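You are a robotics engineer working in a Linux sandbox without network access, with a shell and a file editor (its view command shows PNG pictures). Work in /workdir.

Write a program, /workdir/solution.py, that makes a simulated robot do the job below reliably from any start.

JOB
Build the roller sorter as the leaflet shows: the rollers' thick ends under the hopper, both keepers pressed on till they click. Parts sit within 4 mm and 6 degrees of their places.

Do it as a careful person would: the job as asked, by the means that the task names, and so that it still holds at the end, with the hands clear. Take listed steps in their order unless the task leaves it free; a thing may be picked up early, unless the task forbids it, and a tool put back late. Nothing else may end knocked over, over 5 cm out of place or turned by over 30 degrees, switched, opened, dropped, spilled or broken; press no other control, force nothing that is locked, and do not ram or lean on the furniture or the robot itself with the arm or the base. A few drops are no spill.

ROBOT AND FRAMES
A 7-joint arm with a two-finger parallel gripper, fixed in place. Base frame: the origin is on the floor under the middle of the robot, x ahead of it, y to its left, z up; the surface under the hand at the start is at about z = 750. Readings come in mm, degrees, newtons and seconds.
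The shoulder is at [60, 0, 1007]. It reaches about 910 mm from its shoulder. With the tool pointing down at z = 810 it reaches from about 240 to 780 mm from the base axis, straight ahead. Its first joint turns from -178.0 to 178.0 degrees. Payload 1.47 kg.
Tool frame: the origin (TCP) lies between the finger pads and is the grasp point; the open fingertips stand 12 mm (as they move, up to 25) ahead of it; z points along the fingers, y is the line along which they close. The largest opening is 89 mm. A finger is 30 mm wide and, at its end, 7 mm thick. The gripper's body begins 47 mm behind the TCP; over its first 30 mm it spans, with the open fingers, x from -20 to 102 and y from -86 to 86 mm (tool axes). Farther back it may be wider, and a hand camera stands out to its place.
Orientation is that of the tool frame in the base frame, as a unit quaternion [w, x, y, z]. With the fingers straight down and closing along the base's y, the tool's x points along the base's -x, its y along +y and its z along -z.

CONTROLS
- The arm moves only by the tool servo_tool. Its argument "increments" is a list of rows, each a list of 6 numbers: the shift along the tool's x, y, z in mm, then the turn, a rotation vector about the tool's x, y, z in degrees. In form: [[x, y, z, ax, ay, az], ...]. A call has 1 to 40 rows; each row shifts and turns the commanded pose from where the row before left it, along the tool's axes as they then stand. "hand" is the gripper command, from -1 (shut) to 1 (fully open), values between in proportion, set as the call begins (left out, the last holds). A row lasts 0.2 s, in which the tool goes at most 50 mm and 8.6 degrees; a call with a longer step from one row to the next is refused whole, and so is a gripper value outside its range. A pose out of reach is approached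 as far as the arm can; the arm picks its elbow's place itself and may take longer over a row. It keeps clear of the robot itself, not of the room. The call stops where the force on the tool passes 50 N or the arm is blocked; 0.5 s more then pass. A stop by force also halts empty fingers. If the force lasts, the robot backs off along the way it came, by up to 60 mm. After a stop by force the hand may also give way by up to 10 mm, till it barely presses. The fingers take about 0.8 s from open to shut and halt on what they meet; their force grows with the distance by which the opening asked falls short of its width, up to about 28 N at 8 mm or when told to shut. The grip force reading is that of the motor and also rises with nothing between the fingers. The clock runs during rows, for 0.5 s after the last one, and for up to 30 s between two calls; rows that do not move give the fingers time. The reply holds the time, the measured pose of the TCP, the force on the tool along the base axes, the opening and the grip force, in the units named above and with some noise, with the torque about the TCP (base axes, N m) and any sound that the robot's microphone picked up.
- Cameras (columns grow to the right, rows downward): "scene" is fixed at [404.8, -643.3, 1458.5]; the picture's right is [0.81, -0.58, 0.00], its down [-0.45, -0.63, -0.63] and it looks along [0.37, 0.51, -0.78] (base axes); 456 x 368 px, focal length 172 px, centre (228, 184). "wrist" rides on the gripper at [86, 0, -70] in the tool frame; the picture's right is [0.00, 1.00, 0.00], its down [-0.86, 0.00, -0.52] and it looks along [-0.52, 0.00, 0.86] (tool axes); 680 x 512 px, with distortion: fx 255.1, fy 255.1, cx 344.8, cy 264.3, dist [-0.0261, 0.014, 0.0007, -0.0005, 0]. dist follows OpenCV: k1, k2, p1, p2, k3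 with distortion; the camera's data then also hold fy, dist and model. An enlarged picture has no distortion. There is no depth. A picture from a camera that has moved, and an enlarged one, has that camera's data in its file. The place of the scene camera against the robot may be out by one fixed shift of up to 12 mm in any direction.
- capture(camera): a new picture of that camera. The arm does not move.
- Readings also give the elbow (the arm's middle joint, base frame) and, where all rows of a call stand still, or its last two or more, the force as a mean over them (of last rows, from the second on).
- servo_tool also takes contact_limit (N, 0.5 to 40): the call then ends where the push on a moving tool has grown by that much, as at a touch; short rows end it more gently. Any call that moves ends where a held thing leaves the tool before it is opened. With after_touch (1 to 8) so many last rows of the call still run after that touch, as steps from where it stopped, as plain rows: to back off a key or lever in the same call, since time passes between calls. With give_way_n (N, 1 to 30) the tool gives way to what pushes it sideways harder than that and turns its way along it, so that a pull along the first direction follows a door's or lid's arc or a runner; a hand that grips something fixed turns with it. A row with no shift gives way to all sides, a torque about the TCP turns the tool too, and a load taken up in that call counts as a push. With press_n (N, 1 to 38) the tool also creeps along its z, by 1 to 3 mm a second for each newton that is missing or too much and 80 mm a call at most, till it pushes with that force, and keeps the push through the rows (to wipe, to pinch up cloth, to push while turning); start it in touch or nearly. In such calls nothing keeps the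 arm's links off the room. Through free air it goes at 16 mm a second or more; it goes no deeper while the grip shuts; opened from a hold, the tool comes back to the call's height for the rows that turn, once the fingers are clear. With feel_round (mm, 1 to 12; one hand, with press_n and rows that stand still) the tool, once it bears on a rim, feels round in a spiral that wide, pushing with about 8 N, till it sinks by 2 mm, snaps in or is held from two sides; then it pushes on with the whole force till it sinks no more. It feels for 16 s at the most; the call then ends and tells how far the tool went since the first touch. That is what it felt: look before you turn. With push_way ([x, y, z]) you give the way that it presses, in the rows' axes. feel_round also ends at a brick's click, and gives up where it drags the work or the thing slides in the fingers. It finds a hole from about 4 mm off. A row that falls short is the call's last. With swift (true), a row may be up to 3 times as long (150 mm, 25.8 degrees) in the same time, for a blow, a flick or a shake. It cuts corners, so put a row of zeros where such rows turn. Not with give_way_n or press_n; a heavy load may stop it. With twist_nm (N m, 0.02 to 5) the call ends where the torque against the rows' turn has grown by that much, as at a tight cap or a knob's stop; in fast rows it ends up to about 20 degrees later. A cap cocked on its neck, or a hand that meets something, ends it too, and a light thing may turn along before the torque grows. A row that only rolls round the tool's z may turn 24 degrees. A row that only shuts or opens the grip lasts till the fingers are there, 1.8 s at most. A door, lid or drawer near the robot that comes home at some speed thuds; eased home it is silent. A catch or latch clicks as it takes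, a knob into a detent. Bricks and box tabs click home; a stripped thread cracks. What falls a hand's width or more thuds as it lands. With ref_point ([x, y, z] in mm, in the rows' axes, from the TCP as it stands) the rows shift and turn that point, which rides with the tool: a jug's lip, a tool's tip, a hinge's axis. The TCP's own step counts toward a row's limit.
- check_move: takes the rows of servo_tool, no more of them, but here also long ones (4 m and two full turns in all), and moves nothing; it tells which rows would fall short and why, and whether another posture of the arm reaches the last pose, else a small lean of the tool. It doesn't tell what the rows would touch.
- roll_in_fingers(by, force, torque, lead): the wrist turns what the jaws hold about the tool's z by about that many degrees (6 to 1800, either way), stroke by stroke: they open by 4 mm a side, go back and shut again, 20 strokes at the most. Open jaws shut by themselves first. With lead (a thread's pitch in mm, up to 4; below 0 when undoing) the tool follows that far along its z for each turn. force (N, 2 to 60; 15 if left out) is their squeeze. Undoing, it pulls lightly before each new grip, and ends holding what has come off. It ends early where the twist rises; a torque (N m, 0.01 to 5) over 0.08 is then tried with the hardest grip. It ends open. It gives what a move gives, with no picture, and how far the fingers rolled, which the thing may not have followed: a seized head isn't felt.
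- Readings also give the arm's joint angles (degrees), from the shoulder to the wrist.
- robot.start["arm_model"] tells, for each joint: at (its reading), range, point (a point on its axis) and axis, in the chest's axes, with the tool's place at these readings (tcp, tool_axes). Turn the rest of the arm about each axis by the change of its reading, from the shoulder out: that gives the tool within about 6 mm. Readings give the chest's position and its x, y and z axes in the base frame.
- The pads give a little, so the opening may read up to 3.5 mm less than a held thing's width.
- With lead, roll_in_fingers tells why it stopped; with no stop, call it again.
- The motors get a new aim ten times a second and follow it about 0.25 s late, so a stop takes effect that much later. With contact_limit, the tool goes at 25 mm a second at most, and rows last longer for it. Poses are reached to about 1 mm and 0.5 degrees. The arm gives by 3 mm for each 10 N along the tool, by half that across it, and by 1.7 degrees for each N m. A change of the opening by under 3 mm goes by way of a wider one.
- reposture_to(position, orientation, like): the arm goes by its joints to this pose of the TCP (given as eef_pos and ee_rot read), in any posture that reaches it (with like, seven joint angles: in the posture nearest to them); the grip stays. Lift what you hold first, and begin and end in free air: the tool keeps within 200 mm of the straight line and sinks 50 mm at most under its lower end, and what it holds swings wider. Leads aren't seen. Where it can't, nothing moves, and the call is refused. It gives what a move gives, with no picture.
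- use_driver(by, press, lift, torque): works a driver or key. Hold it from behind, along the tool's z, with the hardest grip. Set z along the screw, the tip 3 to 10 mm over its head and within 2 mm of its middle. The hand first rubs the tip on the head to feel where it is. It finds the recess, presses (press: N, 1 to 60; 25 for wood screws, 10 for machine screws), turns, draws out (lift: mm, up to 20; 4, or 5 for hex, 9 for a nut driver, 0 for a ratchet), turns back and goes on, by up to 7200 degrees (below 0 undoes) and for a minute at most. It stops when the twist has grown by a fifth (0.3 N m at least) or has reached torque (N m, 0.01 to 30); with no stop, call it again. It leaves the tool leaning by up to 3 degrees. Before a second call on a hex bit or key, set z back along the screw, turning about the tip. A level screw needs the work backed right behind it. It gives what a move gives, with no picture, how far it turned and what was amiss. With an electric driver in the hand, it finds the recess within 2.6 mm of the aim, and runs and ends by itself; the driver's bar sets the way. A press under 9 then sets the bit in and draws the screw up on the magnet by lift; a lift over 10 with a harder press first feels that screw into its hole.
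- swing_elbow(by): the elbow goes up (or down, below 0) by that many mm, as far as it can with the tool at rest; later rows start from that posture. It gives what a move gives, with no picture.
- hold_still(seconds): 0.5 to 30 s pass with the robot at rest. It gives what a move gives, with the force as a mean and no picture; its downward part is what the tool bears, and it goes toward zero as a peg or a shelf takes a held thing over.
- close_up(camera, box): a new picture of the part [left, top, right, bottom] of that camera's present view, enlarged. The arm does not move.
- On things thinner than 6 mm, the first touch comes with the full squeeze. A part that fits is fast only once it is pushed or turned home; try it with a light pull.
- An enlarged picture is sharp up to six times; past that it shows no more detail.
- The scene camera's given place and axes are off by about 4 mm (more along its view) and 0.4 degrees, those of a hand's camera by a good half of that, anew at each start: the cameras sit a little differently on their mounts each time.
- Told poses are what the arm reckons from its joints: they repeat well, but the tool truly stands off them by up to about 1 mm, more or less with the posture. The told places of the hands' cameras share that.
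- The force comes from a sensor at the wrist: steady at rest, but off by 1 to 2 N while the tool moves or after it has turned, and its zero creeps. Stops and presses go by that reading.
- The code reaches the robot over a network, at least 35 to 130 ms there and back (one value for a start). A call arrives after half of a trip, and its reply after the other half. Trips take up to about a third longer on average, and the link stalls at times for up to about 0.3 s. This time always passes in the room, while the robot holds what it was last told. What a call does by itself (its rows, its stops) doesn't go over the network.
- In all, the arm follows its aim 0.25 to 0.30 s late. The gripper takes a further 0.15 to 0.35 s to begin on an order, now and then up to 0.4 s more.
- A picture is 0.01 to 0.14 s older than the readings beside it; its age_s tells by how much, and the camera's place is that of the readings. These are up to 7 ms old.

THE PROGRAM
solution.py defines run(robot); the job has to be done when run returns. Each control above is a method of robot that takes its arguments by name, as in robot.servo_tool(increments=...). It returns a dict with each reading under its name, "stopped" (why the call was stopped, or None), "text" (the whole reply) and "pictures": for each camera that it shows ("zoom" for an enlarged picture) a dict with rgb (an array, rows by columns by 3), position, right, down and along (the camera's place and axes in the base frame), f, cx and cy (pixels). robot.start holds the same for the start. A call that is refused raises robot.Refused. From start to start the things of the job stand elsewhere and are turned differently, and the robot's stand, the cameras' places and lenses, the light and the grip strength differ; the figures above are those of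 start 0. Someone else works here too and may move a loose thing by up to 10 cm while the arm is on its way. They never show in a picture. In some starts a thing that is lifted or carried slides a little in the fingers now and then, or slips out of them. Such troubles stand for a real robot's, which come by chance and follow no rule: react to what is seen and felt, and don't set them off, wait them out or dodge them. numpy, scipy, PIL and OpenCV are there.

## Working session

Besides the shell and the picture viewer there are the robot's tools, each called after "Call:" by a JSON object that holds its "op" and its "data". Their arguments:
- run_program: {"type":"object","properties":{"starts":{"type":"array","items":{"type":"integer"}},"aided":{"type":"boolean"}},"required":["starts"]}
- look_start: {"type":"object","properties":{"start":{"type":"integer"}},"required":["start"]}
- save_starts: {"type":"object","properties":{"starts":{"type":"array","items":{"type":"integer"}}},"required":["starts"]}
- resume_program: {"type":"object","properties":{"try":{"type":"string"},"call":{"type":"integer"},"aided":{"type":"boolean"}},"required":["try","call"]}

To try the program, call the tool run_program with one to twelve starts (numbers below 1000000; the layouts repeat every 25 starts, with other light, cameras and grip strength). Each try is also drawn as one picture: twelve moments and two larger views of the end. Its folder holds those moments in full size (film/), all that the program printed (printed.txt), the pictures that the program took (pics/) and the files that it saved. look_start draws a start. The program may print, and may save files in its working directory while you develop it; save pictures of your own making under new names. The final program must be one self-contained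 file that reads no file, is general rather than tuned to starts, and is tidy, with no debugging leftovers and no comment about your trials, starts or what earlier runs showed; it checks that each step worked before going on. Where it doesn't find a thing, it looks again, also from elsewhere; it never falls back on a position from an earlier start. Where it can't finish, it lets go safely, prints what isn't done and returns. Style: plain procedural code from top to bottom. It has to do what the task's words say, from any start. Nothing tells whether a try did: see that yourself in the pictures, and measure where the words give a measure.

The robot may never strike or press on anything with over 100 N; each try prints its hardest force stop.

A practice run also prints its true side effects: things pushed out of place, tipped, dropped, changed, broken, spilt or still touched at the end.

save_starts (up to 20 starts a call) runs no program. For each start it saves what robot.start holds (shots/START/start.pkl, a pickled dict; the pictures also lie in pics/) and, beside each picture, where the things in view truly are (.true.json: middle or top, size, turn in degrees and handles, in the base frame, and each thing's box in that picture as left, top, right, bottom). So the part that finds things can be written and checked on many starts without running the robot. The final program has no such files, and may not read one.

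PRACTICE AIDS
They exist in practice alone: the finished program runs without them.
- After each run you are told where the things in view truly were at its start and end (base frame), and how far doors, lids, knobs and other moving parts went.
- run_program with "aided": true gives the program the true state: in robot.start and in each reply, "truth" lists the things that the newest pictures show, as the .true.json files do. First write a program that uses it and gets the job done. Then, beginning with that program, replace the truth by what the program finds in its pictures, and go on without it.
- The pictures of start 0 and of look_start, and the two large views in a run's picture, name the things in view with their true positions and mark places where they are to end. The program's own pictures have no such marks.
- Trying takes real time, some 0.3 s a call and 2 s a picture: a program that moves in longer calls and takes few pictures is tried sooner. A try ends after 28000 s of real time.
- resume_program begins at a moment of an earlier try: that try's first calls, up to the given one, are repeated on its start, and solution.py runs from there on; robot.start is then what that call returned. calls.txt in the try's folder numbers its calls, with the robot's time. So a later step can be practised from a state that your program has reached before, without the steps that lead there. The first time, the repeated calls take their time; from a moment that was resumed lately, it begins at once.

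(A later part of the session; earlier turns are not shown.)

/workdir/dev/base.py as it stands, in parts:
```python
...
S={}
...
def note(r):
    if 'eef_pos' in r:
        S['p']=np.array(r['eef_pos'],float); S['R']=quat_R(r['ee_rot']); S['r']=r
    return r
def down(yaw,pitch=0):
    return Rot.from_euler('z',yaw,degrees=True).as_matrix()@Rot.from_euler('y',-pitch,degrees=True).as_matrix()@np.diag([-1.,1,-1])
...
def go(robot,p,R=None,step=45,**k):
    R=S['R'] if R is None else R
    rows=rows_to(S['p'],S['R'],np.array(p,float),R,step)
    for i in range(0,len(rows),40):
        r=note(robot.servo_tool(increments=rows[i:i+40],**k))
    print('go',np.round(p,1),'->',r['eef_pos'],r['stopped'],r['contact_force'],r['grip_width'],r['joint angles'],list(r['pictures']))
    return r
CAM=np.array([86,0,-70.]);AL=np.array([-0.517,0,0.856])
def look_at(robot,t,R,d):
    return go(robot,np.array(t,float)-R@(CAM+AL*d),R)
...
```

View /tmp/m.png

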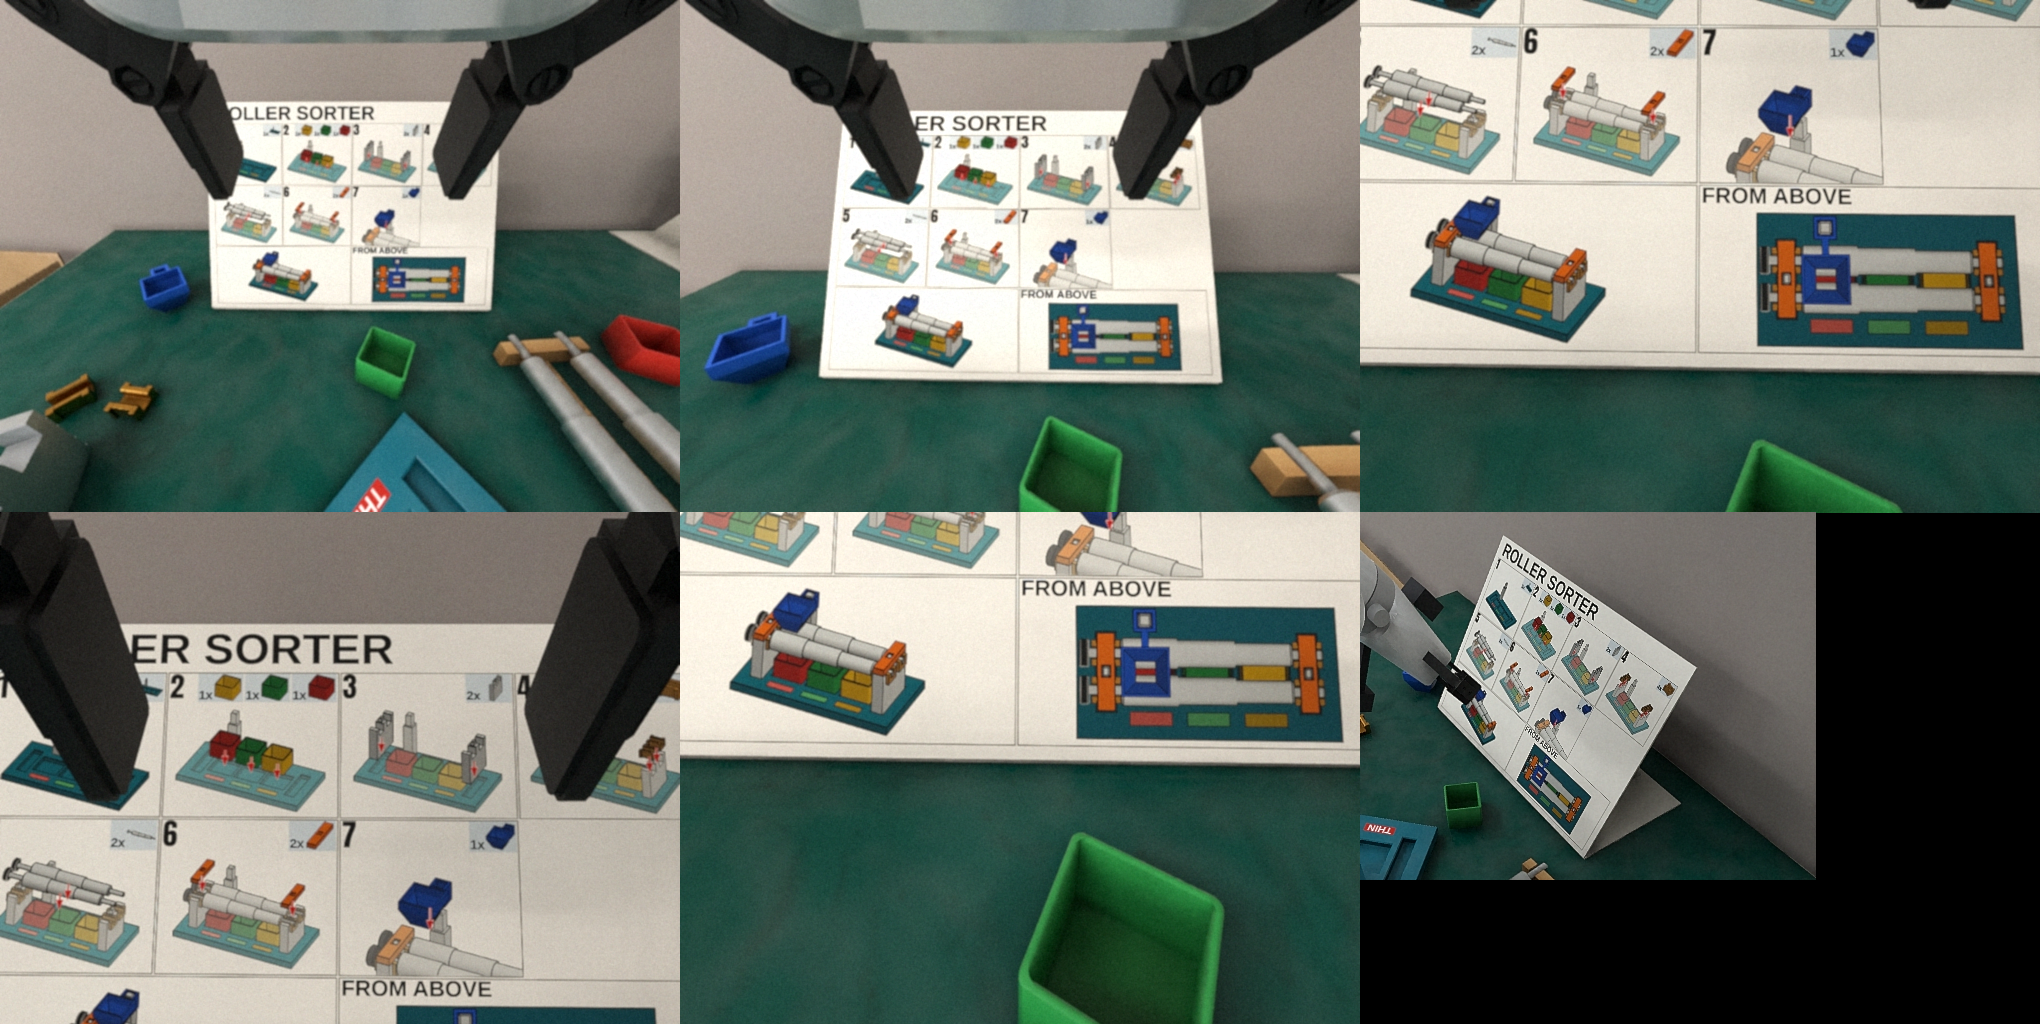

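View /workdir/runs/002_start0/film.png

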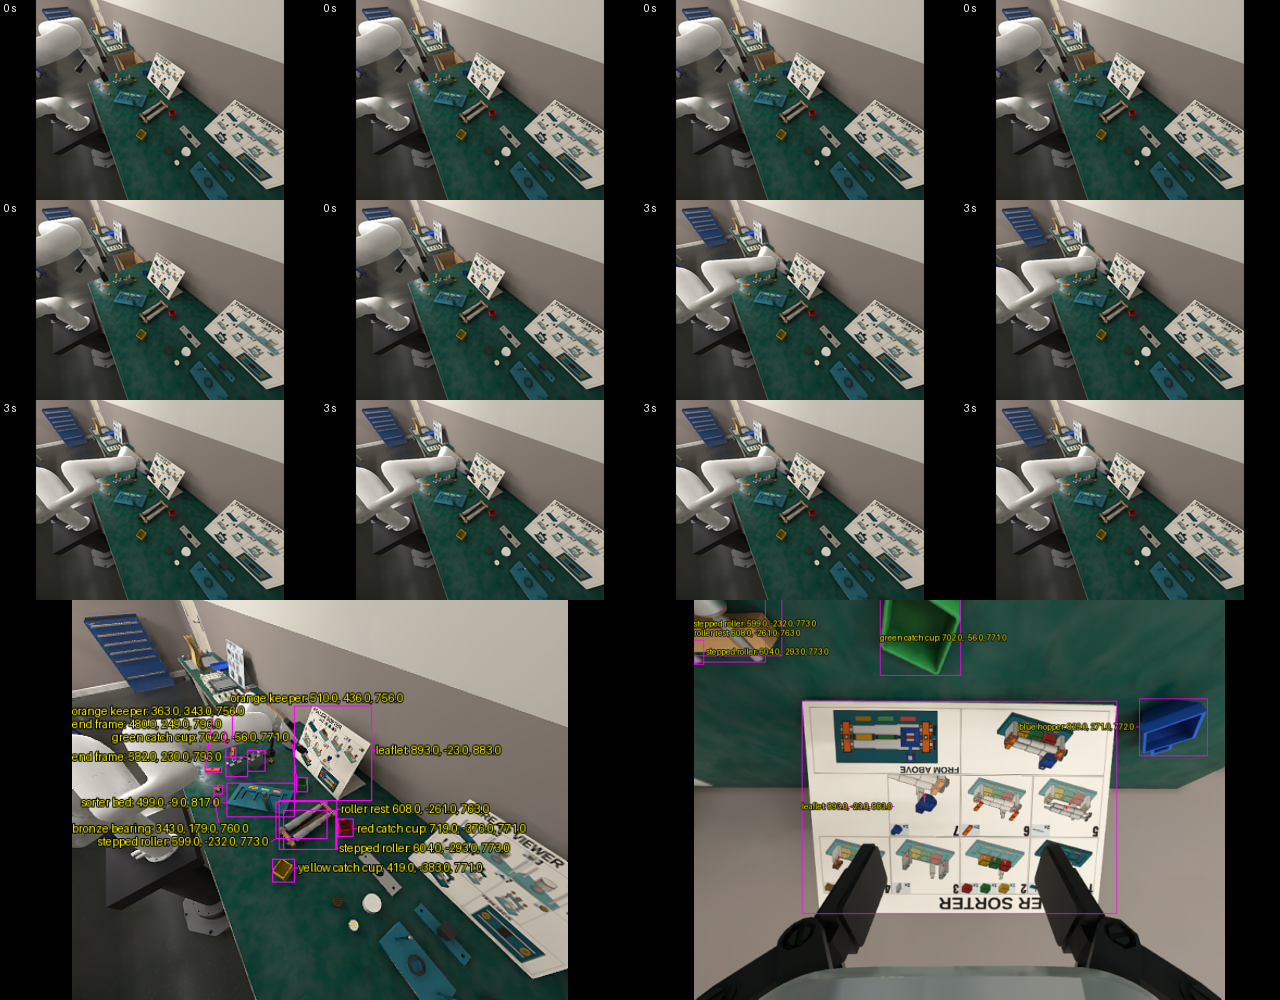

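```bash
cd /workdir; cat >> dev/base.py <<'EOF'
def campose():
    R=S['R']; return S['p']+R@CAM, R@np.array([0,1.,0]), R@np.array([-0.856,0,-0.517]), R@AL
def zoom(robot,t,half,name=None):
    c,ri,dn,al=campose(); d=np.array(t,float)-c
    x,y=d@ri/(d@al),d@dn/(d@al); r2=x*x+y*y; k=1-0.0261*r2+0.014*r2*r2
    u,v=344.8+255.1*x*k,264.3+255.1*y*k; h=max(255.1*half/(d@al),43)
    b=[int(max(0,u-h*1.328)),int(max(0,v-h)),int(min(680,u+h*1.328)),int(min(512,v+h))]
    r=robot.close_up(camera='wrist',box=b); p=r['pictures']['zoom']
    if name:
        pickle.dump((p,S['p'],S['R'],r.get('truth')),open(name+'.pkl','wb'))
    return p
EOF
cat dev/base.py > solution.py; cat >> solution.py <<'EOF'
def run(robot):
    note(robot.start)
    go(robot,[700,-20,1000],down(0,35))
    # leaflet panels
    for i,(y,z) in enumerate([(115,955),(25,955),(-70,955),(-160,955),(115,880),(25,880),(-70,880),(70,800),(-115,800)]):
        x=893-50+(z-750)*0.36-20
        look_at(robot,[x,y,z],down(0,40),220)
        zoom(robot,[x,y,z],50 if i<7 else 65,'leaf%d'%i)
    go(robot,[550,0,1000],down(0,0))
    for nm,t,h in [('bed',[499,-9,770],130),('frame',[480,249,800],65),('bear',[343,179,760],28),('keep',[363,343,756],45),('cup',[419,-383,771],45),('roll',[600,-262,773],130)]:
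        for j,(yaw,pitch) in enumerate([(0,-20),(0,10),(60,0),(-60,0)]):
            R=down(yaw,pitch)
            d={'bed':340,'frame':250,'bear':240,'keep':250,'cup':220,'roll':300}[nm]
            p=np.array(t,float)-R@(CAM+AL*d)
            go(robot,[S['p'][0],S['p'][1],max(S['p'][2],940)])
            go(robot,[p[0],p[1],max(p[2],940)],R)
            go(robot,[p[0],p[1],max(p[2],890 if nm!='bed' else 930)],R)
            zoom(robot,t,h,nm+str(j))
EOF
```

```text
(no output)
```

Call:
{"op": "run_program", "data": {"starts": [0], "aided": true}}

```text
start 0: the program ran to its end; ended at 113 s after 116 calls; force stops 0; side effects: none; picture: runs/003_start0/film.png
truly, at the start (base frame, mm): sorter bed middle [499.0, -9.0, 817.0], turned 132.0 degrees; red catch cup middle [719.0, -376.0, 771.0], turned -24.0 degrees; green catch cup middle [702.0, -56.0, 771.0], turned 63.0 degrees; yellow catch cup middle [419.0, -383.0, 771.0], turned -156.0 degrees; end frame middle [582.0, 230.0, 796.0], turned -69.0 degrees; bronze bearing middle [661.0, 217.0, 760.0], turned -97.0 degrees; bronze bearing middle [666.0, 285.0, 760.0], turned -47.0 degrees; end frame middle [480.0, 249.0, 796.0], turned -86.0 degrees; bronze bearing middle [343.0, 179.0, 760.0], turned 96.0 degrees; bronze bearing middle [563.0, 335.0, 760.0], turned -38.0 degrees; stepped roller middle [599.0, -232.0, 773.0], turned 94.0 degrees; stepped roller middle [604.0, -293.0, 773.0], turned 94.0 degrees; blue hopper middle [829.0, 271.0, 772.0], turned -51.0 degrees; orange keeper middle [363.0, 343.0, 756.0], turned -128.0 degrees; orange keeper middle [510.0, 436.0, 756.0], turned 156.0 degrees
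truly, at the end (base frame, mm): sorter bed middle [499.0, -9.0, 817.0], turned 132.0 degrees; red catch cup middle [719.0, -376.0, 771.0], turned -24.0 degrees; green catch cup middle [702.0, -56.0, 771.0], turned 63.0 degrees; yellow catch cup middle [419.0, -383.0, 771.0], turned -156.0 degrees; end frame middle [582.0, 230.0, 796.0], turned -69.0 degrees; end frame middle [480.0, 249.0, 796.0], turned -86.0 degrees; stepped roller middle [599.0, -232.0, 773.0], turned 94.0 degrees; stepped roller middle [604.0, -293.0, 773.0], turned 94.0 degrees; blue hopper middle [829.0, 271.0, 772.0], turned -51.0 degrees; orange keeper middle [363.0, 343.0, 756.0], turned -128.0 degrees; orange keeper middle [510.0, 436.0, 756.0], turned 156.0 degrees; roller rest middle [608.0, -261.0, 763.0], turned 4.0 degrees; leaflet middle [893.0, -23.0, 883.0], turned -91.0 degrees; burnt lamp middle [515.0, -580.0, 763.0], turned -90.0 degrees

go [ 371.1 -383.   890. ] -> [406.7, -361.2, 931.7] None [-0.1, 0.2, -0.3] 88.8 [85.2, -97.3, -56.7, 99.7, -91.8, 132.3, -175.1] []
go [ 406.7 -361.2  940. ] -> [406.8, -360.7, 939.7] None [0.2, 0.3, 0.0] 88.8 [85.5, -96.4, -56.2, 98.9, -91.0, 132.6, -175.1] []
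go [ 405.1 -407.   940. ] -> [406.8, -360.8, 939.7] None [-0.3, 0.2, -0.1] 88.8 [85.5, -96.3, -56.2, 98.9, -91.1, 132.6, -175.1] []
go [ 405.1 -407.   890. ] -> [406.8, -360.8, 939.7] None [0.0, 0.1, 0.1] 88.8 [85.5, -96.3, -56.2, 98.9, -91.1, 132.6, -175.1] []
go [ 406.8 -360.8  940. ] -> [406.8, -360.8, 939.7] None [0.0, 0.3, 0.1] 88.8 [85.5, -96.3, -56.2, 98.9, -91.1, 132.6, -175.1] []
go [ 405.1 -359.   940. ] -> [405.2, -359.5, 940.3] None [-0.9, 0.4, -0.4] 88.8 [78.8, -99.2, -55.9, 106.3, -89.8, 125.0, -117.7] []
go [ 405.1 -359.   890. ] -> [405.5, -357.6, 889.7] None [-0.4, 0.6, 0.2] 88.8 [72.8, -98.2, -65.5, 111.1, -89.4, 115.9, -118.0] []
go [ 405.5 -357.6  940. ] -> [405.5, -358.8, 939.6] None [-0.3, 0.9, -0.1] 88.8 [75.4, -93.4, -60.9, 106.5, -84.9, 118.9, -117.9] []
go [ 599.  -262.   972.2] -> [581.0, -269.9, 969.6] None [0.2, 0.0, 0.1] 88.8 [128.4, -75.4, -72.5, 48.3, -89.9, 131.2, -175.6] []
go [ 599.  -262.   972.2] -> [580.9, -270.0, 969.3] None [0.1, 0.1, -0.1] 88.8 [128.3, -75.5, -72.4, 48.4, -89.9, 131.2, -175.5] []
go [ 580.9 -270.   969.3] -> [580.9, -270.1, 969.4] None [0.2, 0.2, 0.2] 88.8 [128.3, -75.4, -72.4, 48.4, -89.9, 131.2, -175.5] []
go [ 499.5 -262.   945. ] -> [500.0, -261.6, 945.1] None [0.0, -0.2, 0.2] 88.8 [86.2, -98.5, -59.1, 112.7, -89.5, 111.9, -164.0] []
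go [ 499.5 -262.   945. ] -> [499.3, -262.9, 944.5] None [0.1, 0.1, 0.2] 88.8 [86.5, -98.3, -59.1, 111.8, -89.0, 112.3, -164.1] []
go [ 499.3 -262.9  944.5] -> [499.3, -262.6, 944.6] None [-0.1, 0.0, 0.1] 88.8 [86.5, -98.3, -59.2, 111.9, -89.0, 112.3, -164.1] []
go [ 565.4 -321.8  959.8] -> [510.2, -271.5, 946.3] None [-0.4, 0.1, 0.0] 88.8 [89.4, -97.0, -59.1, 106.9, -89.2, 113.4, -175.2] []
go [ 565.4 -321.8  959.8] -> [510.1, -271.6, 946.3] None [0.0, 0.2, 0.0] 88.8 [89.3, -97.0, -59.1, 107.0, -89.2, 113.4, -175.2] []
go [ 510.1 -271.6  946.3] -> [510.1, -271.6, 946.3] None [-0.2, 0.1, -0.3] 88.8 [89.3, -97.0, -59.1, 107.0, -89.2, 113.4, -175.2] []
go [ 565.4 -202.2  959.8] -> [565.3, -202.4, 961.0] None [-0.2, 0.6, 0.4] 88.8 [106.1, -87.7, -62.2, 93.6, -85.6, 117.4, -98.5] []
go [ 565.4 -202.2  959.8] -> [565.1, -202.2, 958.8] None [-0.3, 0.6, 0.4] 88.8 [106.2, -87.8, -62.4, 93.3, -85.4, 117.5, -99.3] []
```

```bash
cd /workdir; cat > dev/mont.py <<'EOF'
import sys,pickle,numpy as np
from PIL import Image, ImageDraw
def mont(fs,out='/tmp/m.png',cols=3,rot=180,w=680,h=512):
    rows=(len(fs)+cols-1)//cols
    W=Image.new('RGB',(w*cols,h*rows))
    for i,f in enumerate(fs):
        im=Image.fromarray(pickle.load(open(f,'rb'))[0]['rgb']) if f.endswith('pkl') else Image.open(f).convert('RGB')
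        im=im.rotate(rot); im.thumbnail((w,h)); ImageDraw.Draw(im).text((3,3),f.split('/')[-1],fill=(255,255,0))
        W.paste(im,((i%cols)*w,(i//cols)*h))
    W.save(out)
if __name__=='__main__': mont(sys.argv[2:],sys.argv[1])
EOF
R=runs/003_start0; ls $R; python3 dev/mont.py /tmp/m.png $R/leaf*.pkl;  python3 dev/mont.py /tmp/m2.png $R/bed*.pkl $R/frame*.pkl $R/roll0.pkl; python3 dev/mont.py /tmp/m3.png $R/bear*.pkl $R/keep*.pkl $R/cup3.pkl
```

```text
bear0.pkl
bear1.pkl
bear2.pkl
bear3.pkl
bed0.pkl
bed1.pkl
bed2.pkl
bed3.pkl
calls.txt
cup0.pkl
cup1.pkl
cup2.pkl
cup3.pkl
film
film.png
frame0.pkl
frame1.pkl
frame2.pkl
frame3.pkl
keep0.pkl
keep1.pkl
keep2.pkl
keep3.pkl
leaf0.pkl
leaf1.pkl
leaf2.pkl
leaf3.pkl
leaf4.pkl
leaf5.pkl
leaf6.pkl
leaf7.pkl
leaf8.pkl
pics
printed.txt
roll0.pkl
roll1.pkl
roll2.pkl
roll3.pkl
solution.py
```

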